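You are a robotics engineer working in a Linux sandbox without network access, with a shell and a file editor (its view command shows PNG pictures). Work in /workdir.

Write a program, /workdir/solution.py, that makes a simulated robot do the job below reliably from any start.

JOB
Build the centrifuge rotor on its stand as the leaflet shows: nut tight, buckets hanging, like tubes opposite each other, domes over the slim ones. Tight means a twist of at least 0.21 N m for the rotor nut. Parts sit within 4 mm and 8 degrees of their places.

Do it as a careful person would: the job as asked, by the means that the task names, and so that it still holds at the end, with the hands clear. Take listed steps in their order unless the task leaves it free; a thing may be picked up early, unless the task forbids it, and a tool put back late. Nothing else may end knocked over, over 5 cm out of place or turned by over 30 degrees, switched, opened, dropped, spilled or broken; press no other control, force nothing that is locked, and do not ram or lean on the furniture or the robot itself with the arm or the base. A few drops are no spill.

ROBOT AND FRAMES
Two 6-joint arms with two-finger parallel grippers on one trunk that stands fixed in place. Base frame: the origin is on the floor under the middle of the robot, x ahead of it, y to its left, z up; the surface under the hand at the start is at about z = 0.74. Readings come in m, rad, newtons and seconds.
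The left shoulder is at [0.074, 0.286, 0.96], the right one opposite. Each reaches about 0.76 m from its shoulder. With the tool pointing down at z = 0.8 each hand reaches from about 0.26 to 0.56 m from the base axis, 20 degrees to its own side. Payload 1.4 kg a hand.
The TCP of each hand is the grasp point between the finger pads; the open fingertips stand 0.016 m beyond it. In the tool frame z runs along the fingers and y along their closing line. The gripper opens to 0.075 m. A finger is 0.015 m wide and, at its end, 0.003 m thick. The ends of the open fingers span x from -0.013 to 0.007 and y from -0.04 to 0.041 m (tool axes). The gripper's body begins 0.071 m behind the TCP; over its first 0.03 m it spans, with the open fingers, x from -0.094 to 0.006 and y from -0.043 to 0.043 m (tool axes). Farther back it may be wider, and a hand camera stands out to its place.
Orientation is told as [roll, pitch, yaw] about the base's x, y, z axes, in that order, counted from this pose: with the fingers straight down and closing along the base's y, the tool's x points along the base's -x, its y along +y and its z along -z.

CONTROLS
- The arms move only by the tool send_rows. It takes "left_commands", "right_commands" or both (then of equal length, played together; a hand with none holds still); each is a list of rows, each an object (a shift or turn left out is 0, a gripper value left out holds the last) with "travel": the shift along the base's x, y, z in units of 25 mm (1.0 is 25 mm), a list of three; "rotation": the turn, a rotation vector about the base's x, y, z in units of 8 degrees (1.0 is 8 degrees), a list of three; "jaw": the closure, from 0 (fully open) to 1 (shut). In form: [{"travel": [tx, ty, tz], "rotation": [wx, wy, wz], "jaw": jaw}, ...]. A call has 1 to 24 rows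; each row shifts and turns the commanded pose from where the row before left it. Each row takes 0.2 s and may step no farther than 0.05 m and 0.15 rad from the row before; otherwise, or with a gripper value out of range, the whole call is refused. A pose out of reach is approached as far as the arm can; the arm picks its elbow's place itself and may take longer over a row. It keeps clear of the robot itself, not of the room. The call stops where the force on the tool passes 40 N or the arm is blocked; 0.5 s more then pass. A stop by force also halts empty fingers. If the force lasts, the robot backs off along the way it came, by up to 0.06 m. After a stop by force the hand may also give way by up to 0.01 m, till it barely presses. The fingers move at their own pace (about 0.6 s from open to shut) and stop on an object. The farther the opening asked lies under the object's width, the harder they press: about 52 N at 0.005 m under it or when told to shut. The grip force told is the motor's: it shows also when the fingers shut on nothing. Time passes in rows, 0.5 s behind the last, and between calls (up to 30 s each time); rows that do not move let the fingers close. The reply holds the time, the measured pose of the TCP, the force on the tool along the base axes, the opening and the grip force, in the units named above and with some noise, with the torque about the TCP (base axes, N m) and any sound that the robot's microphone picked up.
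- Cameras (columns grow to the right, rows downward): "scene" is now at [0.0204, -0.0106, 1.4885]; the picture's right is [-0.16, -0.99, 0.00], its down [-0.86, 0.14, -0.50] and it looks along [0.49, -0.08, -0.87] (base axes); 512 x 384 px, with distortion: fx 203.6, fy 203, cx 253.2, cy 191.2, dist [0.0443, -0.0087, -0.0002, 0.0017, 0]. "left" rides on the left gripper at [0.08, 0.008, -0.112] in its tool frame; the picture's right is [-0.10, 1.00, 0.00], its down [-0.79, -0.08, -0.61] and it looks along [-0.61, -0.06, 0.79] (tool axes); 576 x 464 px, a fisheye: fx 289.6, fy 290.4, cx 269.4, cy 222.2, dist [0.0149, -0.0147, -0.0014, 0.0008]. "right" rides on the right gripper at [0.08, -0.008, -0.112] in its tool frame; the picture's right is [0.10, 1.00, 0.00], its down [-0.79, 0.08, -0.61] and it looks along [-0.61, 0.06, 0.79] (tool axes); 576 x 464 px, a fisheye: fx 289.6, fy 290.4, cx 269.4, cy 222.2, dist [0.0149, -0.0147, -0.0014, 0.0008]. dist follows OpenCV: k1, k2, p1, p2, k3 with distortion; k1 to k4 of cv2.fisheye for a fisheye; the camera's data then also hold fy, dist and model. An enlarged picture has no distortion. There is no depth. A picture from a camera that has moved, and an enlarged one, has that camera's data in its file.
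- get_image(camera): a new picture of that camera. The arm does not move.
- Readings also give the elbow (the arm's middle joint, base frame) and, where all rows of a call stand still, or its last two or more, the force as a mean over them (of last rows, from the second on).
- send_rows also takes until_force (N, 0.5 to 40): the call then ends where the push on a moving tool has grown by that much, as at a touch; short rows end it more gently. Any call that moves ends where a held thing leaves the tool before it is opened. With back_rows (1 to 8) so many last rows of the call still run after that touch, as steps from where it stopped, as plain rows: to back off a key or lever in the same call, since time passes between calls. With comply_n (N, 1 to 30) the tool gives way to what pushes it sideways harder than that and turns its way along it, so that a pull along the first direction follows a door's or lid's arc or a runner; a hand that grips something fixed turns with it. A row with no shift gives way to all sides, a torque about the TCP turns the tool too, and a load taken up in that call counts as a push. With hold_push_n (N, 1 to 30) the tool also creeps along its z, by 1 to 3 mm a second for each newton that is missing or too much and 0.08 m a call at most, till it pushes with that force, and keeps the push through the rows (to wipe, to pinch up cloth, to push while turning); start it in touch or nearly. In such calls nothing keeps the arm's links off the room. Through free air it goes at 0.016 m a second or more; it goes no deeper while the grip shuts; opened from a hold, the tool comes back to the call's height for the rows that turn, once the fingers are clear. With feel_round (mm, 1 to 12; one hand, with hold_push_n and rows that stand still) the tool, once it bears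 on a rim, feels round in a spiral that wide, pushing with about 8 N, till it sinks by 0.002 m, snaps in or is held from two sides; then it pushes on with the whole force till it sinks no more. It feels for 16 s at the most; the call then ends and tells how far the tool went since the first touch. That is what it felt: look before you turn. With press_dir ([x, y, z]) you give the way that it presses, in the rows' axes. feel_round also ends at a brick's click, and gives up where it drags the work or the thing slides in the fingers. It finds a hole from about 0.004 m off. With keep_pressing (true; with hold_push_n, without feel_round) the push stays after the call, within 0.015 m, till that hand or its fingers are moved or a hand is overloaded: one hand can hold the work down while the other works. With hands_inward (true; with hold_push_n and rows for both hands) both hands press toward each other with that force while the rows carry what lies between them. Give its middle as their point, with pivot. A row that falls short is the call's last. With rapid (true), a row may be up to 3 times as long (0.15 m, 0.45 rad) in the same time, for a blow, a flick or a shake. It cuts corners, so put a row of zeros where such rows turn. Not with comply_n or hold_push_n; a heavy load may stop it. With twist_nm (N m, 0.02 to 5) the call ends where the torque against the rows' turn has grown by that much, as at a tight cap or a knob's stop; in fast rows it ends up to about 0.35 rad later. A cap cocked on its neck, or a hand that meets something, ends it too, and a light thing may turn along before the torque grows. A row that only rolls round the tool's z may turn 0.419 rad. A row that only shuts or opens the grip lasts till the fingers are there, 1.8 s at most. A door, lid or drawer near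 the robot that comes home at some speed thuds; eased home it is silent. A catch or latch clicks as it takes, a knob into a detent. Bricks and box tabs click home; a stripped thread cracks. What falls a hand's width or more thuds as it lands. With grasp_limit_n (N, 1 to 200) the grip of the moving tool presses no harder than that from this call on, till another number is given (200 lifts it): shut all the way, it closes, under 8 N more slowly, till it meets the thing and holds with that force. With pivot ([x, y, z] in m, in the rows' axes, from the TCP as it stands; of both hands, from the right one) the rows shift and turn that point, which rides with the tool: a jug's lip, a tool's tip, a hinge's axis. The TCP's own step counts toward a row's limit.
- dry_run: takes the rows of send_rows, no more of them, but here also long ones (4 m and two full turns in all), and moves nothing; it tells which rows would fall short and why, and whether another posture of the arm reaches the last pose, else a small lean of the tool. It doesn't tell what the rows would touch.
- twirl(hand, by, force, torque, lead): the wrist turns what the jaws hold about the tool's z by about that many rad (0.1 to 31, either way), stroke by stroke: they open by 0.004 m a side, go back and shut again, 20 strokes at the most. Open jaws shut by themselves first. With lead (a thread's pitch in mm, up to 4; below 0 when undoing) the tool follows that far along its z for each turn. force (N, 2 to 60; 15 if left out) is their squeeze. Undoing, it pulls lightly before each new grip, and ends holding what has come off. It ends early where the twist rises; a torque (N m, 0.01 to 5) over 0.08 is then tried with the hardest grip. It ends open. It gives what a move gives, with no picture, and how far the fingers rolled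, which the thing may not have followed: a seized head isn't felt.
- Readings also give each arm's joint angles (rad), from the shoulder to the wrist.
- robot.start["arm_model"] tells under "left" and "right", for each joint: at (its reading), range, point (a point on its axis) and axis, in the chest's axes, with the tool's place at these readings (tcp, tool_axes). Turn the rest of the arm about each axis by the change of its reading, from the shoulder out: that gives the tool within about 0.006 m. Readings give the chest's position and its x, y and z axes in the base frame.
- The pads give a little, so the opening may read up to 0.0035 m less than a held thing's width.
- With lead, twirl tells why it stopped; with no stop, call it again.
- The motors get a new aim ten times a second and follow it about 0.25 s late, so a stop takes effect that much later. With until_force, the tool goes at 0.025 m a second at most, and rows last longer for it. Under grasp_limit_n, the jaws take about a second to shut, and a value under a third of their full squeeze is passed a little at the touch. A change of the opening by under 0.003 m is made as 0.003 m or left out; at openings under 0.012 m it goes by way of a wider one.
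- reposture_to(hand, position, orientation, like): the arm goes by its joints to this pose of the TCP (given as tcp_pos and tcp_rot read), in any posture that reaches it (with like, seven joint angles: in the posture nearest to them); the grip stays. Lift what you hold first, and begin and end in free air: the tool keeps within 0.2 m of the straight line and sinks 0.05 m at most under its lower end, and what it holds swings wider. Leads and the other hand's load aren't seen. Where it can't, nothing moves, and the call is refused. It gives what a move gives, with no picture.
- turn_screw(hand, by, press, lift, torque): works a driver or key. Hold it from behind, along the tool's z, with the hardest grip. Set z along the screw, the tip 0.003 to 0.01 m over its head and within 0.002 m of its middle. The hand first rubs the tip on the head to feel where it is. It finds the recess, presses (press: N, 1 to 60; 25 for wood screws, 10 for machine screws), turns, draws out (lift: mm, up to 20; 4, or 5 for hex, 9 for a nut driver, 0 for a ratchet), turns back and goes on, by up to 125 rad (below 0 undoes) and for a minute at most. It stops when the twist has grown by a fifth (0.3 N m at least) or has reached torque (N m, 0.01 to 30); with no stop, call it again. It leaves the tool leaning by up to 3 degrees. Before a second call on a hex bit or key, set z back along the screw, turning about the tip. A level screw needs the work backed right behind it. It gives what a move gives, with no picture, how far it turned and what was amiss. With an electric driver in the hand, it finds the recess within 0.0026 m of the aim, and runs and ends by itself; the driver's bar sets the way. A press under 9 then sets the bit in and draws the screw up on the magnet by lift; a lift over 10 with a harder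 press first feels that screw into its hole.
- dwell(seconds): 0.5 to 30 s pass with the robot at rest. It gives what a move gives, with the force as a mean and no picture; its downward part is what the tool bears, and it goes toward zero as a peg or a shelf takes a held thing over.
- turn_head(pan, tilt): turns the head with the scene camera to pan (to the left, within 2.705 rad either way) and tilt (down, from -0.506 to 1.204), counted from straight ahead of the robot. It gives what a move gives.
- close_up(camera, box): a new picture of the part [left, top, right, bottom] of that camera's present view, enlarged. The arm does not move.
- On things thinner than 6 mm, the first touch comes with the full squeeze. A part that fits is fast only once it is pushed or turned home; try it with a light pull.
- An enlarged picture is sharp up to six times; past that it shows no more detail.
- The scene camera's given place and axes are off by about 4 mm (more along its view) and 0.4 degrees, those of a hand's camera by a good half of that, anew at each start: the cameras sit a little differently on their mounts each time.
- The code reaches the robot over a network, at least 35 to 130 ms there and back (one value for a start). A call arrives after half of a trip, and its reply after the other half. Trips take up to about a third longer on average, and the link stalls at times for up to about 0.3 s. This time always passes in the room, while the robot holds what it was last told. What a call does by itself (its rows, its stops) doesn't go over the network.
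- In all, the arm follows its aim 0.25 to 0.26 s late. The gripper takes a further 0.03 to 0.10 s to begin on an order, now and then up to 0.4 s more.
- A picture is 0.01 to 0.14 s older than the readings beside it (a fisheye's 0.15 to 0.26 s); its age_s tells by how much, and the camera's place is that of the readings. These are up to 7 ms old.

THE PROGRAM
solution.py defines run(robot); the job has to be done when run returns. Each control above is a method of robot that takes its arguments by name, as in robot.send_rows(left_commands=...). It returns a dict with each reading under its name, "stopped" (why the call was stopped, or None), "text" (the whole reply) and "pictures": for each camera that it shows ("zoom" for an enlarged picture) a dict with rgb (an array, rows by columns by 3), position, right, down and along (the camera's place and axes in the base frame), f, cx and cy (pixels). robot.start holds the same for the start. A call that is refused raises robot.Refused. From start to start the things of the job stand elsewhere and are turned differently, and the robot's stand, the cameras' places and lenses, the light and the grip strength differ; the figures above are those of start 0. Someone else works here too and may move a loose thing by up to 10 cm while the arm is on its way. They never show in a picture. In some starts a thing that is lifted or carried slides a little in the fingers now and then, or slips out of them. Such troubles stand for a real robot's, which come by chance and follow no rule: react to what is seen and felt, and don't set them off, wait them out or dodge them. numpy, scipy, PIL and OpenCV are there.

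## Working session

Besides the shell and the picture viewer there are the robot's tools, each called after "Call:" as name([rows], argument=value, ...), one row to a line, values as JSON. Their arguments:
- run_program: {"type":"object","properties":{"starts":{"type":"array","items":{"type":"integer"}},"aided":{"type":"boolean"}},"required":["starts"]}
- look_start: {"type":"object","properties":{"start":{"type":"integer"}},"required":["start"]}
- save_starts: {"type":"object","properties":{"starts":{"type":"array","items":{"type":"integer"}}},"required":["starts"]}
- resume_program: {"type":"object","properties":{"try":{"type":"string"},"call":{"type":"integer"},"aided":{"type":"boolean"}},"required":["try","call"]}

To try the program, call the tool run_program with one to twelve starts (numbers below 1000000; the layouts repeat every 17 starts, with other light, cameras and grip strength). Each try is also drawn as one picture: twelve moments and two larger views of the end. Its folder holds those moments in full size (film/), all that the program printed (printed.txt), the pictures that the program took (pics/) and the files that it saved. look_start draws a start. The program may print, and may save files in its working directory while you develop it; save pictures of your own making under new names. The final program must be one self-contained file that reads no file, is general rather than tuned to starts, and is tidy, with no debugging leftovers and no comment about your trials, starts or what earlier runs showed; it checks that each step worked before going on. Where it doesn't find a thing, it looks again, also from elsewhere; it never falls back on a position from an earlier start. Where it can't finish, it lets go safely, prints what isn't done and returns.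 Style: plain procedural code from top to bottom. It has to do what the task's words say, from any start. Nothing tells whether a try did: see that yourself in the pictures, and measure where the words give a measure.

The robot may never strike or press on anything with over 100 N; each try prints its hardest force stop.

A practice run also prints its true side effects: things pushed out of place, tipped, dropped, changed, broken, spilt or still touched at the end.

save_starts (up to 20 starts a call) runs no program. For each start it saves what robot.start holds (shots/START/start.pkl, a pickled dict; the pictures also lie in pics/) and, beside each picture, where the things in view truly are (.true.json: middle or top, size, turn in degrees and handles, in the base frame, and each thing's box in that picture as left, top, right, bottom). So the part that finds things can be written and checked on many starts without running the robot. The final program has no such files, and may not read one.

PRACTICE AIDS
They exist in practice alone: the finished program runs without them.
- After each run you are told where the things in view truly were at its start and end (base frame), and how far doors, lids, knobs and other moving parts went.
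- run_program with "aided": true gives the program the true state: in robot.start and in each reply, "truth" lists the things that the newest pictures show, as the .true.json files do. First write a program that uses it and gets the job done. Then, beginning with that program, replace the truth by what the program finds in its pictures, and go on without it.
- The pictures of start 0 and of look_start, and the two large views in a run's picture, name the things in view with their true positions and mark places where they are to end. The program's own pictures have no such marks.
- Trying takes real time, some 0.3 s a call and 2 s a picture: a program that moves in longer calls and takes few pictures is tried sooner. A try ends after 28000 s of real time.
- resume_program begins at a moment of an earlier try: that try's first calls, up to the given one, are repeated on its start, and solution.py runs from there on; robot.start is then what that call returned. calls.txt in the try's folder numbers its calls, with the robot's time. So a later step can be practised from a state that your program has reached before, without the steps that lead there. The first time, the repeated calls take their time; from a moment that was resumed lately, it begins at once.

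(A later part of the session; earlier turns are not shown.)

```bash
cd /workdir && cat src/d_motion.py src/e_plan.py
```

```text
# ---------------------------------------------------------------- keeping clear

def columns(skip=()):
    """The rack, the things and the table as upright columns: x, y, radius, top."""
    found = [[*place[:2], 0.038, TABLE + 0.063] for kind, place in world['homes'].values() if kind.endswith('tube')]
    for thing in world['things']:
        if not thing['hand'] and not any(thing is other for other in skip):
            for radius, foot, top in thing['walls']:
                for x, y, z in placed(thing['pose'], np.outer(np.linspace(top, foot, 5 if lying(thing) else 1), UP)):
                    found.append([x, y, radius, z + radius * lying(thing)])
            for box in thing['boxes']:
                corners = placed(thing['pose'], box)
                found.append([*corners.mean(0)[:2], np.linalg.norm((box[1] - box[0])[:2]) / 2, corners[:, 2].max()])
    return np.array(found + [[0, 0, 9, TABLE]])


def hand_points(gap):
    """Points on the underside of the fingers (first array) and of the rest of the hand, in the tool frame."""
    half = gap / MM / 2
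    fingers = [[x, sign * y, z] for z, far, thickness in FINGER for sign in (1, -1)
               for x, y in ((6, half), (6, half + thickness), (min(far - 3, 1.7 * far), half + thickness / 3))]
    body = [[x, y, -68] for x in (-94, -44, 6) for y in (-50, 0, 50)] + [[x, 0, -115] for x in (30, 55)]
    body += [[x, 0, z] for x in (-94, 6) for z in (-120, -170, -210)]
    camera = [[87 + x, y, -121 + z] for x, z in ((16, 0), (0, 16), (-16, 0), (0, -16)) for y in (-20, 0, 20)]
    return np.array(fingers) * MM, np.array(body + camera) * MM


def gaps(points, solids):
    """How far each point lies beside each column and above it."""
    beside = np.hypot(points[..., None, 0] - solids[:, 0], points[..., None, 1] - solids[:, 1]) - solids[:, 2]
    return beside, points[..., None, 2] - solids[:, 3]


def clearance(poses, gap, skip=()):
    """How far the hand stays from other things and the trunk at each pose. The fingers' height is known best."""
    solids = np.vstack([columns(skip), [0, 0, 0.16, 2]])
    least = []
    for points, trust in zip(hand_points(gap), (5, 1)):
        beside, above = gaps(placed(poses, points), solids)
        least.append(np.maximum(beside, trust * above).min((-1, -2)))
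    return np.minimum(*least)


def held_by(side):
    return next((thing for thing in world['things'] if thing['hand'] == side and thing['kind'] != 'fingers'), None)


def lift_needed(side, poses):
    """How much higher each pose must be for the hand and its load to pass well over everything."""
    points, load = np.vstack(hand_points(0.075)), held_by(side)
    if load:
        radii = load['radius'] / MM * np.array([0.2, 0.6, 1])
        rims = [ring(radius, height, 25) for radius in radii for height in (0, load['height'] / MM)]
        points = np.vstack([points, placed(load['pose'], np.vstack(rims)[:, :3])])
    beside, above = gaps(placed(poses, points), columns())
    return np.where(beside < 0.03, OVERHEAD - above, 0).max((-1, -2)).clip(0)


# ---------------------------------------------------------------- moving

def command(side, steps, jaw=None, **options):
    """Sends twists as rows. Returns why the robot stopped, or None."""
    rows = [dict(travel=(step[:3] / 0.025).tolist(), rotation=(step[3:] / (8 * DEG)).tolist()) for step in steps]
    if jaw is not None:
        rows[0]['jaw'] = jaw
    for first in range(0, len(rows), 24):
        note(world['robot'].send_rows(**{side + '_commands': rows[first:first + 24]}, **options))
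        stop = world['reply']['stopped'] or ('out of reach' if 'out of reach' in world['reply']['text'] else None)
        if stop:
            break
    return stop


def follow(side, poses, pace=0.03, jaw=None, rest=3, **options):
    """Moves the tool through true poses in straight legs of at most pace metres a row, and lets it come to rest."""
    readings = [world['reading'][side]] + [reading_for(side, pose) for pose in poses]
    steps = []
    for start, goal in zip(readings, readings[1:]):
        leg = twist_between(start, goal)
        count = int(max(np.linalg.norm(leg[:3]) / pace, np.linalg.norm(leg[3:]) / 0.14)) + 1
        steps += [leg / count] * count
    return command(side, steps + [np.zeros(6)] * rest, jaw, **options)


def miss(side, goal):
    """How far the tool is from a pose, counting a degree as 1.5 mm."""
    error = twist_between(tool_now(side), goal)
    return np.linalg.norm(np.r_[error[:3], error[3:] * 1.5 * MM / DEG])


def settle(side, goal, within=1 * MM, tries=4, pace=0.02):
    """Moves straight to a pose and works off what the soft joints leave over."""
    for _ in range(tries):
        if miss(side, goal) < within or follow(side, [goal], pace):
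            break
    return miss(side, goal) < 3 * within


def rise(side, goal):
    """Goes straight up to a pose; a load first takes up some of the way."""
    for _ in range(3):
        if goal[2, 3] - tool_now(side)[2, 3] < 6 * MM or follow(side, [goal]):
            break
    return goal[2, 3] - tool_now(side)[2, 3] < 12 * MM


def way_between(side, start, goal):
    """Poses from start to goal by the shortest turn, or wrist joint by wrist joint where that leaves more room."""
    leg = twist_between(start, goal)
    shares = np.linspace(0, 1, int(max(np.linalg.norm(leg[:2]) / 0.033, np.linalg.norm(leg[3:]) / 0.11)) + 3)
    shares -= 0.08 * np.sin(2 * np.pi * shares)
    direct = np.array([nudged(start, leg * share) for share in shares])
    plane = turned(outward(side, start[:3, 3] + leg[:3] / 2))
    first, last = Rotation.from_matrix(plane.T @ direct[[0, -1], :3, :3] @ FINGERS_DOWN).as_euler('YXZ')
    axes = plane @ Rotation.from_euler('YXZ', first + np.outer(shares, last - first)).as_matrix() @ FINGERS_DOWN
    return max(direct, frame(direct[:, :3, 3], axes), key=lambda poses: min(posture(side, poses)[2].min().round(2), 0.1))


def travel(side, goal, gap=None):
    """Goes up, over everything that is in the way, and to the goal or as far above it as clears its neighbours.

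    Empty fingers open to the gap on the way.
    """
    poses = way_between(side, tool_now(side), goal)
    needed = poses[:, 2, 3] + lift_needed(side, poses)
    heights = [min(needed[:k + 2].max(), needed[max(k - 1, 0):].max()) for k in range(len(poses))]
    path = [raised(pose, height - pose[2, 3]) for pose, height in zip(poses, heights)]
    jaw = None if gap is None or held_by(side) else jaw_for(gap)
    return rise(side, path[0]) and not follow(side, path[1:], 0.048, jaw)


def jaw_for(gap):
    return float(np.clip(1 - gap / 0.075, 0, 1))


def open_to(side, gap):
    command(side, [np.zeros(6)], jaw_for(gap))


def shut(side, force):
    command(side, [np.zeros(6)], 1.0, grasp_limit_n=force)


def park(side):
    pose = frame([0.26, 0.45 * SIGN[side], 1.02], tool_axes(0.15, 0))
    if miss(side, pose) > 0.04:
        travel(side, pose, 0.075)


def take_turn(side):
    """Sends the other arm out of the way."""
    park('left' if side == 'right' else 'right')


# ---------------------------------------------------------------- choosing a grip

# Per part: its width at the grip and the fingertips' height over its foot (mm), and the squeeze (N).
GRIPS = {'yoke': (42, 19.5, 200), 'nut': (31, 4.5, 30), 'bucket': (50, 77.5, 40), 'dome': (51, 38, 20),
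         'yellow adapter': (42.8, 81, 30), 'blue adapter': (42.8, 81, 30), 'slim tube': (21.6, 103, 20), 'wide tube': (34.6, 103, 20)}
TILTS = np.arange(8, 62, 4) * DEG
HEADINGS = np.arange(-150, 151, 5) * DEG


def make_seat(kind, support, over, offset, entry, release=1, play=3.5, turn=0):
    """Where a part belongs, in mm: upright, at an offset from a point on the axis of its support.

    The part first meets the support at the entry's height over the seat. It is let go at the release's height,
    or within the play above that if it is held up there.
    """
    return dict(kind=kind, support=support, over=over, offset=np.array(offset, float), entry=entry, release=release,
                play=play, turn=turn, period=SHAPES[kind]['period'], lean=np.eye(3))


def seat_pose(seat):
    yaw = yaw_of(seat['support']['pose']) + seat['turn']
    return frame(point_on(seat['support'], seat['over']) + turned(yaw) @ seat['offset'] * MM, turned(yaw))


def table_seat(kind, pose):
    """A seat in which a loose part rests with this pose, on the table or in the rack."""
    stand, = of_kind('stand')
    offset = (pose[:3, 3] - point_on(stand, 0)) @ turned(yaw_of(stand['pose'])) / MM
    entry = 60 if kind.endswith('tube') and pose[2, 2] > 0.5 else 4
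    return dict(make_seat(kind, stand, 0, offset, entry, release=0, play=12), period=0, lean=pose[:3, :3])


def gap_for(kind):
    return (GRIPS[kind][0] + 15) * MM


def grip_pose(kind, foot, tilt, heading):
    """The fingers' pose round a part that stands upright on this foot point."""
    axes = tool_axes(tilt, heading)
    tip = foot + np.multiply.outer(GRIPS[kind][1] * MM + 5 * MM * np.sin(tilt), UP)
    return frame(tip - axes @ [1 * MM, 0, 16 * MM], axes)


def all_grips(kind, foot):
    return grip_pose(kind, foot, *(grid.ravel() for grid in np.meshgrid(TILTS, HEADINGS, indexing='ij')))


def room_at(side, kind, poses, lift, skip):
    """For each pose: 1 where the hand has ample reach and room, from there up to the lift; 0 at the limit."""
    middle = poses[:, :3, 3].mean(0)
    usual = frame(middle, tool_axes(0.6, outward(side, middle)))
    offset = twist_between(usual, reading_for(side, usual))
    readings = frame(poses[:, :3, 3] + offset[:3], rotation(offset[3:]) @ poses[:, :3, :3])
    room = np.minimum(posture(side, readings)[2], posture(side, raised(readings, lift))[2]) / 0.3
    some = room > -0.3
    room[some] = np.minimum(room[some], clearance(poses[some], gap_for(kind), skip) / 0.015)
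    return np.minimum(room, 1)


def grip_room(side, kind, foot, lift, skip):
    """The room for each tilt and heading round an upright part."""
    return room_at(side, kind, all_grips(kind, foot), lift, skip).reshape(len(TILTS), -1)


def grip_scores(side, kind, foot, lift, skip):
    """The room, less a little for an unusual tilt or heading."""
    return grip_room(side, kind, foot, lift, skip) - 0.08 * (HEADINGS - outward(side, foot)) ** 2 - 0.25 * abs(TILTS[:, None] - 0.4)


def view_blocked(side, thing):
    """For each tilt and heading: whether other things hide a thing's top from the hand that comes down on it."""
    eyes = (raised(all_grips(thing['kind'], thing['pose'][:3, 3]), 0.02) @ world['mount'][side])[:, None, :3, 3]
    top = point_on(thing, 1000 * thing['height'])
    beside, above = gaps(top + (eyes - top) * np.linspace(0.2, 1, 6)[:, None], columns([thing]))
    return (np.maximum(beside, above) < 4 * MM).any((1, 2)).reshape(len(TILTS), -1)


def take_scores(side, thing):
    foot, near = thing['pose'][:3, 3], columns([thing])
    near = near[np.linalg.norm(near[:, :2] - foot[:2], axis=1) - near[:, 2] < thing['radius'] + 0.04]
    lift = max(near[:, 3].max() + 0.015 - foot[2], 0.04)
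    return grip_scores(side, thing['kind'], foot, lift, [thing]) - 0.35 * view_blocked(side, thing)


def plan_grip(side, thing, seat):
    """The tilt and the headings for taking a thing and for setting it into its seat that leave the most room."""
    goal, take = seat_pose(seat), take_scores(side, thing)
    put = grip_scores(side, thing['kind'], goal[:3, 3] + (seat['release'] + 1) * MM * UP, (seat['entry'] + 15) * MM, [thing])
    turn = HEADINGS - HEADINGS[:, None]
    score = np.minimum(take[:, :, None], put[:, None]) + 0.2 * (take[:, :, None] + put[:, None]) - 9 * (abs(turn) > 2.8)
    if seat['period']:
        score -= 9 * (abs(wrapped(turn - yaw_of(goal) + yaw_of(thing['pose']), seat['period'])) > 2.6 * DEG)
    tilt, first, second = np.unravel_index(score.argmax(), score.shape)
    grip = grip_pose(thing['kind'], np.zeros(3), TILTS[tilt], HEADINGS[first])
    return dict(side=side, thing=thing, seat=seat, score=score.max(), grip=grip, put=HEADINGS[second])


def room_beside_rotor(places):
    """How far places on the table lie from where the yoke's arms and the buckets will be."""
    ends = placed(of_kind('stand')[0]['pose'], np.array(QUARTERS)[:, :, 0] * 0.072)
    return np.linalg.norm(places[..., None, :2] - ends[:, :2], axis=-1).min(-1) - 0.044


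def free_spots(thing):
    """Spots on the table, between places where parts have stood, and the room round each; the handiest first."""
    homes = np.array([[*place[:2], TABLE] for _, place in world['homes'].values()])
    spots = np.vstack([(share * homes + (1 - share) * homes[:, None]).reshape(-1, 3) for share in (0, 0.2, 0.35, 0.5)])
    room = np.minimum(gaps(spots, columns([thing])[:-1])[0].min(1), room_beside_rotor(spots) - 0.015)
    effort = 0.05 * np.linalg.norm(spots - point_on(thing, 0), axis=1) + (spots[:, 0] - 0.5).clip(0)
    order = np.argsort(effort - np.minimum(room, 0.07))
    best = order[np.sort(np.unique(spots[order, :2] // 0.05, axis=0, return_index=True)[1])[:16]]
    return spots[best], room[best]


def empty_holes(kind):
    """The places in the rack where tubes of this kind have stood and none stands now."""
    tubes = [thing for thing in of_kind(kind) if not lying(thing)]
    return np.array([place for other, place in world['homes'].values() if other == kind
                     and all(np.linalg.norm(point_on(tube, 0) - place) > 0.02 for tube in tubes)]).reshape(-1, 3)


def side_grips(kind):
    """Grips from above on a lying part, in the axes of its resting pose: at its top or further down, the hand either way round."""
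    slants = np.arange(42, 139, 8) * DEG
    top = grip_pose(kind, np.array([6 * MM, 0, 0]), slants[slants < (np.pi / 2 if kind == 'bucket' else np.pi)], 0)
    below = grip_pose(kind, np.array([6 * MM, 0, -0.55 * SHAPES[kind]['height']]), slants, 0)
    grips = top if kind == 'dome' else np.concatenate([top, below])
    return np.concatenate([grips, grips @ frame([0, 0, 0], turned(np.pi))])


def plan_recovery(side, thing):
    """A plan to stand a lying part up, or else to lay it down elsewhere in a direction that allows this."""
    kind, grips, now = thing['kind'], side_grips(thing['kind']), resting_pose(thing)
    yaws, (spots, room) = turned(np.arange(24) * 15 * DEG), free_spots(thing)
    feet = empty_holes(kind) if kind.endswith('tube') else spots[room > min(thing['radius'] + 0.025, room.max() - MM)]
    upright = frame(feet[:, None], yaws).reshape(-1, 4, 4)
    spots = spots[room > min(thing['height'] / 2 + 0.015, room.max() - MM)] + thing['radius'] * UP
    level = frame(spots[:, None], yaws @ ON_ITS_SIDE).reshape(-1, 4, 4) @ frame(-thing['height'] / 2 * UP)
    take, stand, lay = (np.array([room_at(side, kind, poses @ grip, 0.07, [thing]) for grip in grips]) for poses in (now[None], upright, level))
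    stand[(grips[:, 2, 2] > -0.35) | (grips[:, 2, 3] < 0.65 * thing['height'])] = -9
    afterward = np.minimum(lay, stand.max(1, keepdims=True)).max(0)
    goals, put = np.concatenate([upright, level]), np.hstack([stand, np.minimum(lay, afterward)])
    least = np.minimum(np.minimum(take, put), np.repeat([1, 0.4], [len(upright), len(level)]))
    ease = 0.01 * (goals[:, :3, :3] * now[:3, :3]).sum((1, 2)) - 0.1 * np.linalg.norm(goals[:, :3, 3] - now[:3, 3], axis=1)
    grip, goal = np.unravel_index((least + 0.1 * (take + put) + ease).argmax(), least.shape)
    return dict(side=side, thing=thing, seat=table_seat(kind, goals[goal]), score=least[grip, goal], grip=grips[grip], put=heading_of(grips[grip]))


def sides_near(thing):
    return sorted(SIGN, key=lambda side: distance_from(side, thing['pose']))


def plan_move(planner, thing, *seat):
    """A plan for the nearer arm, or for the other one if that has more room."""
    near, far = sides_near(thing)
    plan = planner(near, thing, *seat)
    return plan if plan['score'] > 0.3 else max(plan, planner(far, thing, *seat), key=lambda plan: plan['score'])


def urgency(plan):
    """Far seats and far parts come first, so that the hand need not pass over the near ones."""
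    far = 3 * distance_from(plan['side'], seat_pose(plan['seat'])) + distance_from(plan['side'], plan['thing']['pose'])
    return min(plan['score'], 0.8) + 0.1 * plan['score'] + far
```

```bash
cd /workdir && cat src/f_steps.py src/z_run.py
```

```text
# ---------------------------------------------------------------- finding the parts

# Where a hand goes to look over the table: x, y to its own side, z, tilt, heading to its own side.
LOOKOUTS = [(0.31, 0.28, 1.04, 0.25, 0), (0.33, 0.12, 1.02, 0.3, -0.5), (0.40, 0.27, 1.04, 0.6, 0),
            (0.28, 0.27, 0.99, 0.05, 0), (0.33, 0.44, 1.03, 0.3, -0.3), (0.40, 0.15, 1.03, 0.5, 0.4)]


class Unfinished(Exception):
    """The job cannot be taken further."""


def review(side):
    """Looks over the table: drops the loose things that are not where they were, and adds those that are new."""
    picture = look(side)
    eye = viewpoint(picture)[1][:3, 3]
    near = [thing for thing in world['things'] if loose(thing) and np.linalg.norm(point_on(thing, 50) - eye) < 0.45]
    doubtful = [thing for thing, edges in in_view(picture, near) if missed(thing) and len(edges) > 0.4 * len(thing['edges'])]
    for thing in doubtful:
        look_at(side, thing, (6, 0.2, 0.1, 3))
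        if missed(thing):
            forget(thing)
    picture = look(side) if doubtful else picture
    spots = [(kind, spot) for kind in TOPPLING if world['mishap'] and lacking(kind) for spot in fallen_spots(picture, kind)]
    for kind, spot in spots:
        if lacking(kind) and gaps(spot, columns()[:-1])[0].min() > 0:
            identify(look(side, spot, 0.12), kind, ways_to_rest(kind, eye, spot), (10, 0.5, 1, 12))
    discover(look(side) if spots else picture)
    for thing in [thing for thing in world['things'] if seen(thing) and loose(thing) and not lying(thing)]:
        world['homes'][thing['slot'].start] = thing['kind'], point_on(thing, 0)
        if thing['period'] and not thing['keyed'] and np.linalg.norm(point_on(thing, 70) - eye) < 0.55:
            enlarged = look(side, point_on(thing, 70), 0.08)
            if seen(thing):
                find_turn(enlarged, thing)
                fit(enlarged, [thing])


def ready(kind):
    return [thing for thing in of_kind(kind) if thing['keyed'] or not thing['period'] or lying(thing)]


def search(kinds, sides):
    """Looks from one place after another till all things of these kinds are known."""
    for x, y, z, tilt, heading in LOOKOUTS:
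        for side in sides:
            if all(len(ready(kind)) == COUNTS[kind] for kind in kinds):
                return
            take_turn(side)
            travel(side, frame([x, y * SIGN[side], z], tool_axes(tilt, heading * SIGN[side])), 0.075)
            review(side)


def find_stand(sides):
    search(['stand'], sides)
    if not ready('stand'):
        raise Unfinished('the stand was not found')
    return ready('stand')[0]


# ---------------------------------------------------------------- taking a part

def holds(side, kind):
    return -9 < opening(side) / MM - GRIPS[kind][0] < 2


def close_in(side, thing, grip, heights):
    """Brings the open fingers down round a thing, looking at it from each height (mm). False if it is not there."""
    def goal(height):
        return raised(resting_pose(thing) @ grip, height * MM) @ np.linalg.inv(world['fingers'][side]['pose'])

    for height in heights:
        if not settle(side, goal(height), 5 * MM, tries=1):
            return False
        look_at(side, thing, (4, 0.5, 0.5, 2))
        if missed(thing):
            return False
    return settle(side, goal(0), 1.2 * MM, tries=6)


def grasp(side, thing):
    """Shuts the fingers on a thing and tracks it in the hand from here on."""
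    shut(side, GRIPS[thing['kind']][2])
    if not holds(side, thing['kind']):
        open_to(side, gap_for(thing['kind']))
        return False
    set_pose(thing, np.linalg.inv(tool_now(side)) @ thing['pose'], (1.5, 1.5, 1.5, 2 * thing['keyed']), side)
    thing['mounted'] = False
    return True


def back_off(side, height=0.04):
    follow(side, [raised(tool_now(side), height)], 0.02)


def take(plan):
    side, thing, grip, gap = plan['side'], plan['thing'], plan['grip'], gap_for(plan['thing']['kind'])
    depth = thing['radius'] / MM + 6 if lying(thing) else thing['height'] / MM - GRIPS[thing['kind']][1]
    least = min(clearance(resting_pose(thing) @ grip, gap, [thing]) - 5 * MM, 3 * MM)
    take_turn(side)
    arrived = travel(side, raised(resting_pose(thing) @ grip, (depth + 45) * MM), gap)
    review(side)
    if not (arrived and known(thing) and known(plan['seat']['support']) and clearance(resting_pose(thing) @ grip, gap, [thing]) > least):
        return False
    if close_in(side, thing, grip, (depth + 12, 2)):
        plan['home'] = table_seat(thing['kind'], resting_pose(thing))
        if grasp(side, thing):
            world['carrying'] = plan
            return True
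    back_off(side, (depth + 40) * MM)
    forget(thing)
    return False


# ---------------------------------------------------------------- setting a part in

def carry_pose(plan, height):
    """The tool's pose that has the held part as it is to sit, but this high (mm) over its seat."""
    seat, goal, back = plan['seat'], seat_pose(plan['seat']), np.linalg.inv(plan['thing']['pose'])
    yaw = plan['put'] - heading_of(back)
    if seat['period']:
        yaw -= wrapped(yaw - yaw_of(goal), seat['period'])
    return frame(goal[:3, 3] + height * MM * UP, seat['lean'] @ turned(yaw)) @ back


def off_seat(thing, seat, height=0):
    """How far a part is from its seat: sideways at this height over its foot and upward (mm), and its lean (degrees)."""
    foot, goal, axis = point_on(thing, 0), seat_pose(seat)[:3, 3], seat['lean'][:, 2]
    lean = np.arccos(min((point_on(thing, 1000) - foot) @ axis, 1))
    return np.linalg.norm((point_on(thing, height) - goal - height * MM * axis)[:2]) / MM, (foot - goal)[2] / MM, lean / DEG


def look_at_joint(plan):
    """Looks at the held part and its support together. False if one of them is not where it should be."""
    side, thing, seat = plan['side'], plan['thing'], plan['seat']
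    doubt(thing, (0.7, 0.7, 1, thing['keyed']))
    top, low = point_on(thing, 1000 * thing['height']), seat_pose(seat)[:3, 3] + (seat['entry'] - 30) * MM * UP
    picture = look(side, (top + low) / 2, max(np.linalg.norm(top - low) / 2 + 0.025, 0.075, 1.15 * thing['radius']))
    look_again(picture, thing, (5, 6, 6, 4 * thing['keyed']))
    look_again(picture, seat['support'], (4, 1, 1, 2))
    if thing['pins'] and seen(thing):
        find_turn(picture, thing, slack=0)
        fit(picture, [thing])
    return seen(thing) and not missed(seat['support'])


def line_up(plan):
    """Brings the held part to just over the mouth of its seat."""
    side, thing, seat = plan['side'], plan['thing'], plan['seat']

    def there(height, tolerance):
        sideways, up, lean = off_seat(thing, seat)
        return sideways < tolerance and lean < 1.5 * tolerance and -3 < up - height < 5

    first = max(off_seat(thing, seat)[1] - seat['entry'] - 10, 16)
    for step, (height, tolerance) in enumerate(((first, 3), (8, 0.9), (5, 1), (5, 1.4), (5, 1.8), (5, 2.2))):
        goal = carry_pose(plan, seat['entry'] + height)
        for _ in range(4):
            if there(seat['entry'] + height, tolerance) or follow(side, [goal], 0.02):
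                break
            if miss(side, goal) > 22 * MM:
                return False
        if not holds(side, thing['kind']):
            return False
        if look_at_joint(plan) and step and there(seat['entry'] + height, tolerance + 0.3):
            return True
    return False


def wiggle(side, twist):
    """Circles and twists a little, so that a part that bears on a rim slides off it into the hole."""
    angles = np.arange(17) * np.pi / 4
    radii = 5 * MM * np.sin(angles / 4).clip(0) ** 0.7
    path = np.c_[radii * np.cos(angles), radii * np.sin(angles), np.zeros((17, 3)), twist * np.sin(angles / 2)]
    return command(side, list(np.diff(path, axis=0)) + [np.zeros(6)] * 3)


def lower(plan):
    """Lowers the held part into its seat; past the mouth the seat guides it. False if something holds it up."""
    side, thing, seat = plan['side'], plan['thing'], plan['seat']
    behind, wiggled_at = 0, np.inf
    while (height := off_seat(thing, seat)[1]) > seat['release'] + 1.5:
        step = min(height - seat['release'], 8 if height > seat['entry'] - 10 or height < 14 else min(height - 12, 24))
        guided = height < seat['entry'] and off_seat(thing, seat)[0] < 2
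        if follow(side, [raised(tool_now(side), -step * MM) if guided else carry_pose(plan, height - step)], 0.008):
            return False
        behind = max(behind + 0.75 * step - height + off_seat(thing, seat)[1], 0)
        if behind > 7:
            if off_seat(thing, seat)[1] < seat['release'] + seat['play']:
                return not follow(side, [raised(tool_now(side), 4 * MM)])
            if wiggled_at - height < 4 or wiggle(side, 7 * DEG * thing['keyed']):
                return False
            behind, wiggled_at = 2, height
    return True


def sits(thing, seat):
    sideways, up, lean = off_seat(thing, seat, 700 * thing['height'])
    return not missed(thing) and sideways < 4 and abs(up) < 3.5 and lean < 6


def let_go(side, thing, seat):
    """Opens the fingers, draws back and sees whether the part then sits in its seat."""
    yaw = yaw_of(seat['lean'].T @ (tool_now(side) @ thing['pose'])[:3, :3])
    open_to(side, gap_for(thing['kind']))
    set_pose(thing, frame(seat_pose(seat)[:3, 3], seat['lean'] @ turned(yaw)), (1.5, 2, 1.5, 2))
    for height in (0.04, 0.03):
        back_off(side, height)
        look_at(side, thing, (5, 8, 8, 4))
        if sits(thing, seat):
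            return True
    return False


def fell_in(side, thing, seat):
    """Sees whether a part that has left the fingers went into its seat all the same."""
    if off_seat(thing, seat)[0] < 20:
        back_off(side, 0.02)
        if let_go(side, thing, seat):
            return True
    forget(thing)
    return False


def put_back(plan):
    """Sets the held part down where it was taken from."""
    plan = dict(plan, seat=plan['home'], put=heading_of(plan['grip']))
    travel(plan['side'], carry_pose(plan, plan['seat']['entry'] + 25))
    line_up(plan)
    lower(plan)
    if not let_go(plan['side'], plan['thing'], plan['seat']):
        forget(plan['thing'])


def set_in(plan):
    """Carries the held part to its seat. False if it was lost on the way, did not go in or does not sit there."""
    side, thing, seat = plan['side'], plan['thing'], plan['seat']
    for _ in range(4):
        arrived = travel(side, carry_pose(plan, seat['entry'] + 25))
        if arrived and holds(side, thing['kind']) and line_up(plan) and lower(plan):
            look_at_joint(plan)
            if holds(side, thing['kind']) and off_seat(thing, seat)[1] < seat['release'] + seat['play'] + 1:
                return let_go(side, thing, seat)
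        if not holds(side, thing['kind']):
            return fell_in(side, thing, seat)
        if missed(seat['support']) and loose(seat['support']):
            forget(seat['support'])
            review(side)
            seat['support'] = find_stand([side])
    put_back(plan)
    return False


def find_top(thing):
    """Looks at one end of a lying part to tell its top from its foot. Returns the part as found, if it is still there."""
    side, pose, middle = sides_near(thing)[0], resting_pose(thing), point_on(thing, 500 * thing['height'])
    slant = wrapped(np.arctan2(*pose[1::-1, 2]) - outward(side, middle), np.pi)
    near_end = middle - turned(outward(side, middle) + slant)[:, 0] * thing['height'] / 2
    take_turn(side)
    travel(side, frame(near_end + 0.08 * UP, tool_axes(0.4, outward(side, middle) + 0.7 * slant)), 0.075)
    picture = look(side, middle, 0.085)
    if thing['match'] is None:
        return thing
    forget(thing)
    reverse = resting_pose(thing) @ frame(thing['height'] * UP, np.diag([1, -1, -1]))
    return identify(picture, thing['kind'], [resting_pose(thing), reverse], (4, 0.5, 1.5, 4))


def recover(thing):
    """Stands a lying part up, or else turns it or moves a neighbour aside so that this can be done next."""
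    thing = find_top(thing)
    if not thing:
        return
    plan = plan_move(plan_recovery, thing)
    distance, neighbour = min(((np.linalg.norm(point_on(other, 0) - point_on(thing, 50)), other) for other in movable()),
                              key=lambda pair: pair[0], default=(np.inf, None))
    if plan['score'] < 0.3 and distance < 0.14:
        plan = plan_aside(neighbour)
    if plan['score'] < -0.3:
        raise Unfinished(f"a {thing['kind']} has fallen where no hand can take it")
    if take(plan):
        set_in(plan)


def filled(seat):
    return any(np.linalg.norm(thing['pose'][:3, 3] - seat_pose(seat)[:3, 3]) < 0.03 for thing in of_kind(seat['kind'], True))


def fill(seats, sides):
    """Puts a part of the right kind into each of the seats. After a mishap, parts are also looked for lying down."""
    for _ in range(len(seats) + 10):
        empty = [seat for seat in seats if not filled(seat)]
        if not empty:
            return
        search({seat['kind'] for seat in empty}, sides)
        if not known(empty[0]['support']):
            empty[0]['support'] = find_stand(sides)
        moves = [(thing, seat) for seat in empty for thing in ready(seat['kind']) if loose(thing)]
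        if not moves and world['mishap']:
            raise Unfinished(f"a {empty[0]['kind']} was not found")
        fallen = next((thing for thing, _ in moves if lying(thing)), None)
        plans = [plan_move(plan_grip, thing, seat) for thing, seat in moves if not lying(thing)]
        if fallen and (not plans or plan_move(plan_recovery, fallen)['score'] > 0.3):
            recover(fallen)
        elif plans and take(plan := max(plans, key=urgency)) and set_in(plan):
            plan['thing']['mounted'] = True
        else:
            world['mishap'] = True
    for seat in seats:
        if not filled(seat):
            raise Unfinished(f"a {seat['kind']} could not be put into its place")


# ---------------------------------------------------------------- making room

def movable():
    return [thing for thing in world['things'] if loose(thing) and not lying(thing) and thing['kind'].endswith(('adapter', 'dome', 'bucket'))]


def plan_aside(thing):
    spots = free_spots(thing)[0]
    spot = spots[np.argmax(np.linalg.norm(spots - point_on(thing, 0), axis=1) > 0.05)]
    return plan_move(plan_grip, thing, table_seat(thing['kind'], frame(spot)))


def make_room():
    """Moves the loose parts aside that stand where the rotor will reach."""
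    for _ in range(4):
        find_stand(['left', 'right'])
        close = [thing for thing in movable() if room_beside_rotor(point_on(thing, 0)) < thing['radius'] + 6 * MM]
        if not close:
            return
        if take(plan := plan_aside(close[0])):
            set_in(plan)


# ---------------------------------------------------------------- the nut

def plan_strokes(nut):
    """The arm and tilt that allow the longest strokes about the nut, and the headings of a clockwise stroke."""
    options = []
    for side in SIGN:
        room = grip_room(side, 'nut', point_on(nut, 0), 0.01, [nut] + of_kind('yoke') + of_kind('stand'))
        for tilt, row in zip(TILTS, room):
            for run in np.split(np.arange(len(row)), np.flatnonzero(np.diff(row > 0.4)) + 1):
                if row[run[0]] > 0.4:
                    headings = HEADINGS[run[max(len(run) - 27, 0) // 2:][:27]]
                    options.append((np.ptp(headings) - 2 * abs(tilt - 0.45), side, tilt, headings))
    if not options:
        raise Unfinished('no hand can turn the nut')
    _, side, tilt, headings = max(options, key=lambda option: option[0])
    return side, tilt, np.linspace(headings[-1], headings[0], int(np.ptp(headings) / 0.13) + 2)


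def grip_nut(side, nut, tilt, headings, force):
    """Swings the open fingers back round the nut to the start of a stroke and shuts them."""
    foot = point_on(of_kind('yoke')[0], 30)
    foot[2] = max(point_on(nut, 1)[2], foot[2] + 3 * MM)
    poses = grip_pose('nut', foot, tilt, headings) @ np.linalg.inv(world['fingers'][side]['pose'])
    follow(side, poses[np.argmin([miss(side, pose) for pose in poses])::-1])
    if not settle(side, poses[0], 1.8 * MM, tries=3):
        return False
    shut(side, force)
    return holds(side, 'nut')


def about_stud(side, angles):
    """The tool's present pose turned clockwise about the stud by each angle, and a little lower."""
    axis = point_on(of_kind('yoke')[0], 30)
    return frame(axis - np.outer(angles, UP) * 0.4 * MM, turned(-angles)) @ frame(-axis) @ tool_now(side)


def tighten(side, sweep):
    """Turns on in small steps till the torque has risen enough. Returns the torque."""
    torques = [0]
    for pose in about_stud(side, np.arange(3 * DEG, sweep, 3 * DEG)):
        if follow(side, [pose], rest=4):
            break
        torques.append(world['reply'][side + '_torque'][2])
        if min(torques[-2:]) > TIGHT or torques[-1] > TIGHT + 0.12:
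            break
    return torques[-1]


def screw_down(nut):
    """Runs the nut down stroke by stroke, and tightens it once it lies on the hub."""
    yoke, = of_kind('yoke')
    side, tilt, headings = plan_strokes(nut)
    middle = headings[len(headings) // 2]
    take_turn(side)
    travel(side, raised(grip_pose('nut', point_on(nut, 0), tilt, middle), 0.05), gap_for('nut'))
    if not close_in(side, nut, grip_pose('nut', np.zeros(3), tilt, middle), (25, 6)):
        raise Unfinished('the nut is not on its stud')
    stopped, torque = False, 0
    for _ in range(int(60 / np.ptp(headings))):
        last = stopped and (point_on(nut, 0) - point_on(yoke, 30))[2] < 1.5 * MM
        if grip_nut(side, nut, tilt, headings, 200 if last else 20):
            if last:
                torque = tighten(side, np.ptp(headings))
            else:
                stopped = follow(side, about_stud(side, headings[0] - headings[1:]), rest=0, twist_nm=0.25 if stopped else 0.14)
        open_to(side, 0.042)
        doubt(nut, (0.3, 0.5, 0.5, 0))
        doubt(yoke, (0.2, 0.1, 0.1, 0.3))
        look(side, point_on(nut, 5), 0.06)
        if torque > TIGHT:
            back_off(side)
            print(f'The nut is tightened with {torque:.2f} N m.')
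            return
    raise Unfinished('the nut does not get tight')


# ---------------------------------------------------------------- the job

def begin(robot):
    start = robot.start
    world.update(robot=robot, things=[], homes={}, mishap=False, carrying=None, reading={}, bias={side: np.zeros(3) for side in SIGN},
                 errors=np.zeros(2 * ARM_SIZE), cov=block_diag(*map(arm_covariance, SIGN)))
    note(start)
    world['lens'] = {side: dict(start['pictures'][side], rgb=None, size=np.array(start['pictures'][side]['rgb'].shape[1::-1])) for side in SIGN}
    world['looked from'] = {side: world['reading'][side] for side in SIGN}
    world['mount'] = {side: np.linalg.inv(world['reading'][side]) @ camera_pose(start['pictures'][side]) for side in SIGN}
    world['fingers'] = {side: add_thing('fingers', np.eye(4), (2, 2, 0.2, 0.2), side) for side in SIGN}


def survey():
    search([kind for kind in COUNTS if kind not in ('stand', 'yoke', 'bucket')], ['right'])
    search(['stand', 'yoke', 'bucket'], ['left'])


def mount_yoke():
    make_room()
    fill([make_seat('yoke', find_stand(['left', 'right']), 85, [0, 0, 0], entry=44)], ['left', 'right'])
    of_kind('stand')[0]['mounted'] = True


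def fasten_nut():
    fill([make_seat('nut', of_kind('yoke')[0], 37, [0, 0, 0], entry=7, release=0, play=2.5)], ['right', 'left'])
    screw_down(of_kind('nut')[0])


def hang_buckets():
    make_room()
    fill([make_seat('bucket', of_kind('yoke')[0], 12, [75, 0, -67.3], entry=73, play=6, turn=k * np.pi / 2)
          for k in range(4)], ['left', 'right'])


def insert_adapters():
    """Like adapters go into opposite buckets; the pair that is harder to reach gets no domes later."""
    middle = of_kind('yoke')[0]['pose'][:2, 3]
    buckets = sorted(of_kind('bucket'), key=lambda bucket: np.arctan2(*(bucket['pose'][:2, 3] - middle)))
    farthest = np.argmax([distance_from('right', bucket['pose']) for bucket in buckets])
    kinds = ['blue adapter', 'yellow adapter']
    fill([make_seat(kinds[(k - farthest) % 2], bucket, 88, [0, 0, -82.7], entry=83, release=4)
          for k, bucket in enumerate(buckets)], ['right', 'left'])


def insert_tubes():
    fill([make_seat(kind, adapter, 95, [0, 0, -88.9], entry=89)
          for kind, holder in (('wide tube', 'blue adapter'), ('slim tube', 'yellow adapter')) for adapter in of_kind(holder)], ['right', 'left'])


def put_on_domes():
    buckets = [min(of_kind('bucket'), key=lambda bucket: np.linalg.norm(bucket['pose'][:3, 3] - tube['pose'][:3, 3]))
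               for tube in of_kind('slim tube')]
    fill([make_seat('dome', bucket, 88, [0, 0, -10], entry=10) for bucket in buckets], ['right', 'left'])


STEPS = [(survey, 'finding the parts'), (mount_yoke, 'the yoke'), (fasten_nut, 'the nut'), (hang_buckets, 'the buckets'),
         (insert_adapters, 'the adapters'), (insert_tubes, 'the tubes'), (put_on_domes, 'the domes')]


def clear_hands():
    """Puts back what a hand still holds, and moves both hands away from the work."""
    for side in SIGN:
        if held_by(side):
            put_back(world['carrying'])
        elif opening(side) < 0.07:
            open_to(side, opening(side) + 0.012)
    for side in SIGN:
        park(side)


def run(robot):
    begin(robot)
    for number, (step, _) in enumerate(STEPS):
        try:
            step()
        except (Unfinished, robot.Refused) as trouble:
            print(f'Stopped: {trouble}. Not done:', ', '.join(name for _, name in STEPS[number:]) + '.')
            break
    else:
        print('The rotor is built.')
    clear_hands()
```

```bash
cd /workdir; cat tools/hook.py; cat tools/wrap_all.py; cat tools/wrap_drop.py; cat /tmp/sub.py; ls runs | tail -30
```

```text
"""dev wrapper: logs, overlays, checkpoints"""
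from dev import *
import os
cv2.setNumThreads(1)
D=dict(n=0,looks=0,truth=None,verbose=True)
class Spy:
    def __init__(s,robot): s.r=robot; s.start=robot.start; s.Refused=robot.Refused
    def __getattr__(s,name):
        f=getattr(s.r,name)
        def g(**k):
            r=f(**k); D['n']+=1
            if r.get('truth') is not None and r.get('pictures'): D['truth']=r['truth']
            if name=='send_rows':
                h='left' if 'left_commands' in k else 'right'; rows=k[h+'_commands']; M.note(r)
                pickle.dump((D['n'],h,k,{a:b for a,b in r.items() if a not in('pictures','truth')},(M.held_by(h) or {}).get('kind')),open('moves.pkl','ab'))
                tr=np.sum([q['travel'] for q in rows],0)*25; ro=np.sum([q['rotation'] for q in rows],0)*8
                log('  c%d t%.0f %s n%d d%s r%s -> %s F%s T%s w%.1f %s %s'%(D['n'],r['t'],h[0],len(rows),f1(tr),f1(ro),f1(M.tool_now(h)[:3,3]*1e3),f1(r[h+'_contact_force']),f2(r[h+'_torque']),r[h+'_grip_width']*1e3,r['stopped'] or '',' '.join(l for l in r['text'].split('\n') if not(l.startswith(('t:','left_','right_','chest','head')) or 'joints allow' in l))))
            return r
        return g
def f1(v): return '['+' '.join('%.1f'%x for x in v)+']'
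def f2(v): return '['+' '.join('%.2f'%x for x in v)+']'
def log(s):
    with open('log.txt','a') as f: f.write(s+'\n')
def truth_of(t):
    P=M.point_on(t,500*t['height']); c=[q for q in D['truth'] or [] if NAMES.get(q['name'])==t['kind']]
    if not c: return None
    return min(c,key=lambda q:np.linalg.norm(np.array(q['centre'])-P))
def state(t):
    q=truth_of(t); s='%s%d:%s'%(t['kind'][:2],t['slot'].start//6-9,'-' if t['match'] is None else int(t['match']*100))
    return s,q
def install(robot,resume=None):
    spy=Spy(robot)
    if resume:
        M.world.update(pickle.load(open(resume,'rb'))); M.world['robot']=spy; D['n']=M.world['calls']; M.note(robot.start if 'left_tcp_pos' in robot.start else M.world['reply']); [t.update(M.SHAPES[t['kind']]) for t in M.world['things']]
    else: M.begin(spy)
    if resume: upgrade(os.path.dirname(resume))
    look=M.look
    def spied(side,*a,**k):
        os.makedirs('lk',exist_ok=True); st=pickle.dumps({k:v for k,v in M.world.items() if k not in('robot','reply')}|{'reply':{k:v for k,v in M.world['reply'].items() if k!='pictures'}})
        t0=time.time(); T0=M.tool_now(side); pic=look(side,*a,**k); pickle.dump((st,side,{k:v for k,v in pic.items() if k not in('smooth','gx','gy','free','fields','side','reading')},D['truth']),open('lk/%d.pkl'%D['n'],'wb'))
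        T=M.viewpoint(pic)[0]
        vis=[t for t in M.world['things'] if t['match'] is not None and t['hand'] in(None,side)]
        log('L%d %s f%d corr%s %s'%(D['n'],side[0],pic['f'],f1(M.twist_between(T0,T)*np.r_[[1e3]*3,[57.3]*3]),' '.join(state(t)[0] for t in vis)))
        h=M.held_by(side)
        if h:
            q=truth_of(h); P=T@h['pose']
            log('     held %s at %s lean%s yaw%.1f inhand%s %s'%(h['kind'],f1(M.point_on(h,500*h['height'])*1e3),f1(P[:2,2]*57.3),np.degrees(M.yaw_of(P)),f1(np.r_[M.placed(h['pose'],np.array([[0,0,h['height']]]))[0]*1e3,np.degrees(np.arctan2(-h['pose'][0,2],-h['pose'][2,2])),h['pose'][1,2]*57.3]),q and (q['centre'],q['yaw'],q['tilt'])))
        os.makedirs('ov',exist_ok=True); cv2.imwrite('ov/%04d.jpg'%D['n'],overlay(pic),[1,88])
        return pic
    M.look=spied
    for name in ('take','set_in'):
        def wrap(f,name):
            def g(plan):
                checkpoint(); log('== %s c%d %s %s score%.2f tilt%d take%d put%d'%(name,D['n'],plan['side'],plan['thing']['kind'],plan['score'],np.degrees(np.arccos(-plan['grip'][2,2])),M.heading_of(plan['grip'])*57.3,plan['put']*57.3)+(' LYING' if M.lying(plan['thing']) else '')+' seat %s axis %s'%(f1(M.seat_pose(plan['seat'])[:3,3]*1e3),f1(plan['seat']['lean'][:,2])))
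                M.world['plan']=plan; r=f(plan); log('== %s -> %s'%(name,r))
                if name=='set_in': log('   OFF %s %s match %s'%(plan['thing']['kind'],f1(M.off_seat(plan['thing'],plan['seat'],700*plan['thing']['height'])),plan['thing']['match'])); compare([plan['thing'],plan['seat']['support']])
                return r
            return g
        setattr(M,name,wrap(getattr(M,name),name))
def checkpoint():
    os.makedirs('ck',exist_ok=True); M.world['calls']=D['n']
    pickle.dump({k:v for k,v in M.world.items() if k!='robot'},open('ck/%d.pkl'%D['n'],'wb'))
def compare(things=None):
    for t in things or M.world['things'][2:]:
        q=truth_of(t); P=M.point_on(t,500*t['height'])
        log('   %-14s est %s lean%s yaw %.1f | %s'%(t['kind'],f1(P*1e3),f1(t['pose'][:2,2]*57.3),np.degrees(M.yaw_of(t['pose'])),q and (q['centre'],q['yaw'],q['tilt'],q['foot_top_z'])))
import sys; sys.path.insert(0,'/workdir/tools')
from hook import *
import resource,traceback
def run(robot):
    install(robot)
    try:
        for step,_ in M.STEPS:
            checkpoint(); log('#### '+step.__name__); step()
        print('DONE')
    except Exception as e:
        log(traceback.format_exc()); print('FAIL',step.__name__,repr(e))
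    checkpoint(); M.clear_hands(); compare(); log('rss %d cpu %.0f'%(resource.getrusage(0).ru_maxrss/1024,time.process_time()))
import sys; sys.path.insert(0,'/workdir/tools')
from hook import *
import resource,traceback
CHANCE={'yoke':.15,'nut':.3,'bucket':.2,'adapter':.3,'tube':.35,'dome':.5}
def run(robot):
    install(robot)
    rng=np.random.default_rng(int(abs(robot.start['left_tcp_pos'][0])*1e4)+1)
    travel,command=M.travel,M.command; S=dict(arm=False,done=set())
    def my_travel(side,goal,gap=None):
        h=M.held_by(side); p=M.world['carrying']; key=p and id(p['seat'])
        if h and p['seat']['offset'][2]!=0 or h and h['kind'] in('yoke','nut'):
            if key not in S['done'] and p['seat']['support']['kind']!='stand' or key not in S['done'] and h['kind']=='yoke':
                S['done'].add(key); S.setdefault('keep',[]).append(p['seat']); S['arm']=rng.random()<CHANCE[h['kind'].split()[-1]]
        r=travel(side,goal,gap); S['arm']=False; return r
    def my_command(side,steps,jaw=None,**o):
        if S['arm'] and np.linalg.norm(np.sum(steps,0)[:2])>.03:
            S['arm']=False; k=int(rng.integers(0,max(1,int((len(steps)-3)*.6)))); h=M.held_by(side)
            rows=[dict(travel=(s[:3]/.025).tolist(),rotation=(s[3:]/(8*M.DEG)).tolist()) for s in steps][:24]
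            rows[k]['jaw']=M.jaw_for(M.gap_for(h['kind'])); log('== DROP %s row %d of %d'%(h['kind'],k,len(steps)))
            M.note(M.world['robot'].send_rows(**{side+'_commands':rows})); return M.world['reply']['stopped']
        return command(side,steps,jaw,**o)
    M.travel,M.command=my_travel,my_command
    M.screw_down=lambda nut:None
    for step,_ in M.STEPS:
        checkpoint(); log('#### '+step.__name__)
        try: step()
        except Exception as e:
            log(traceback.format_exc()); print('FAIL',step.__name__,repr(e))
            if step in (M.survey,M.mount_yoke): break
    checkpoint(); M.clear_hands(); compare(); log('rss %d cpu %.0f'%(resource.getrusage(0).ru_maxrss/1024,time.process_time()))
import re
def sub(f,a,b,n=1):
    s=open('/workdir/src/'+f).read(); assert s.count(a)>=1,(f,a); assert n==0 or s.count(a)==n,(f,a,s.count(a)); open('/workdir/src/'+f,'w').write(s.replace(a,b))
# ---- base
022_start22
022_start3
022_start31
022_start4
022_start7
022_start8
023_start40
023_start43
024_start4
025_start4
026_start0
026_start11
026_start13
026_start2
026_start3
026_start5
026_start6
026_start9
027_start100
027_start101
027_start102
027_start103
027_start104
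027_start105
027_start106
027_start107
027_start108
027_start109
027_start110
027_start111
```

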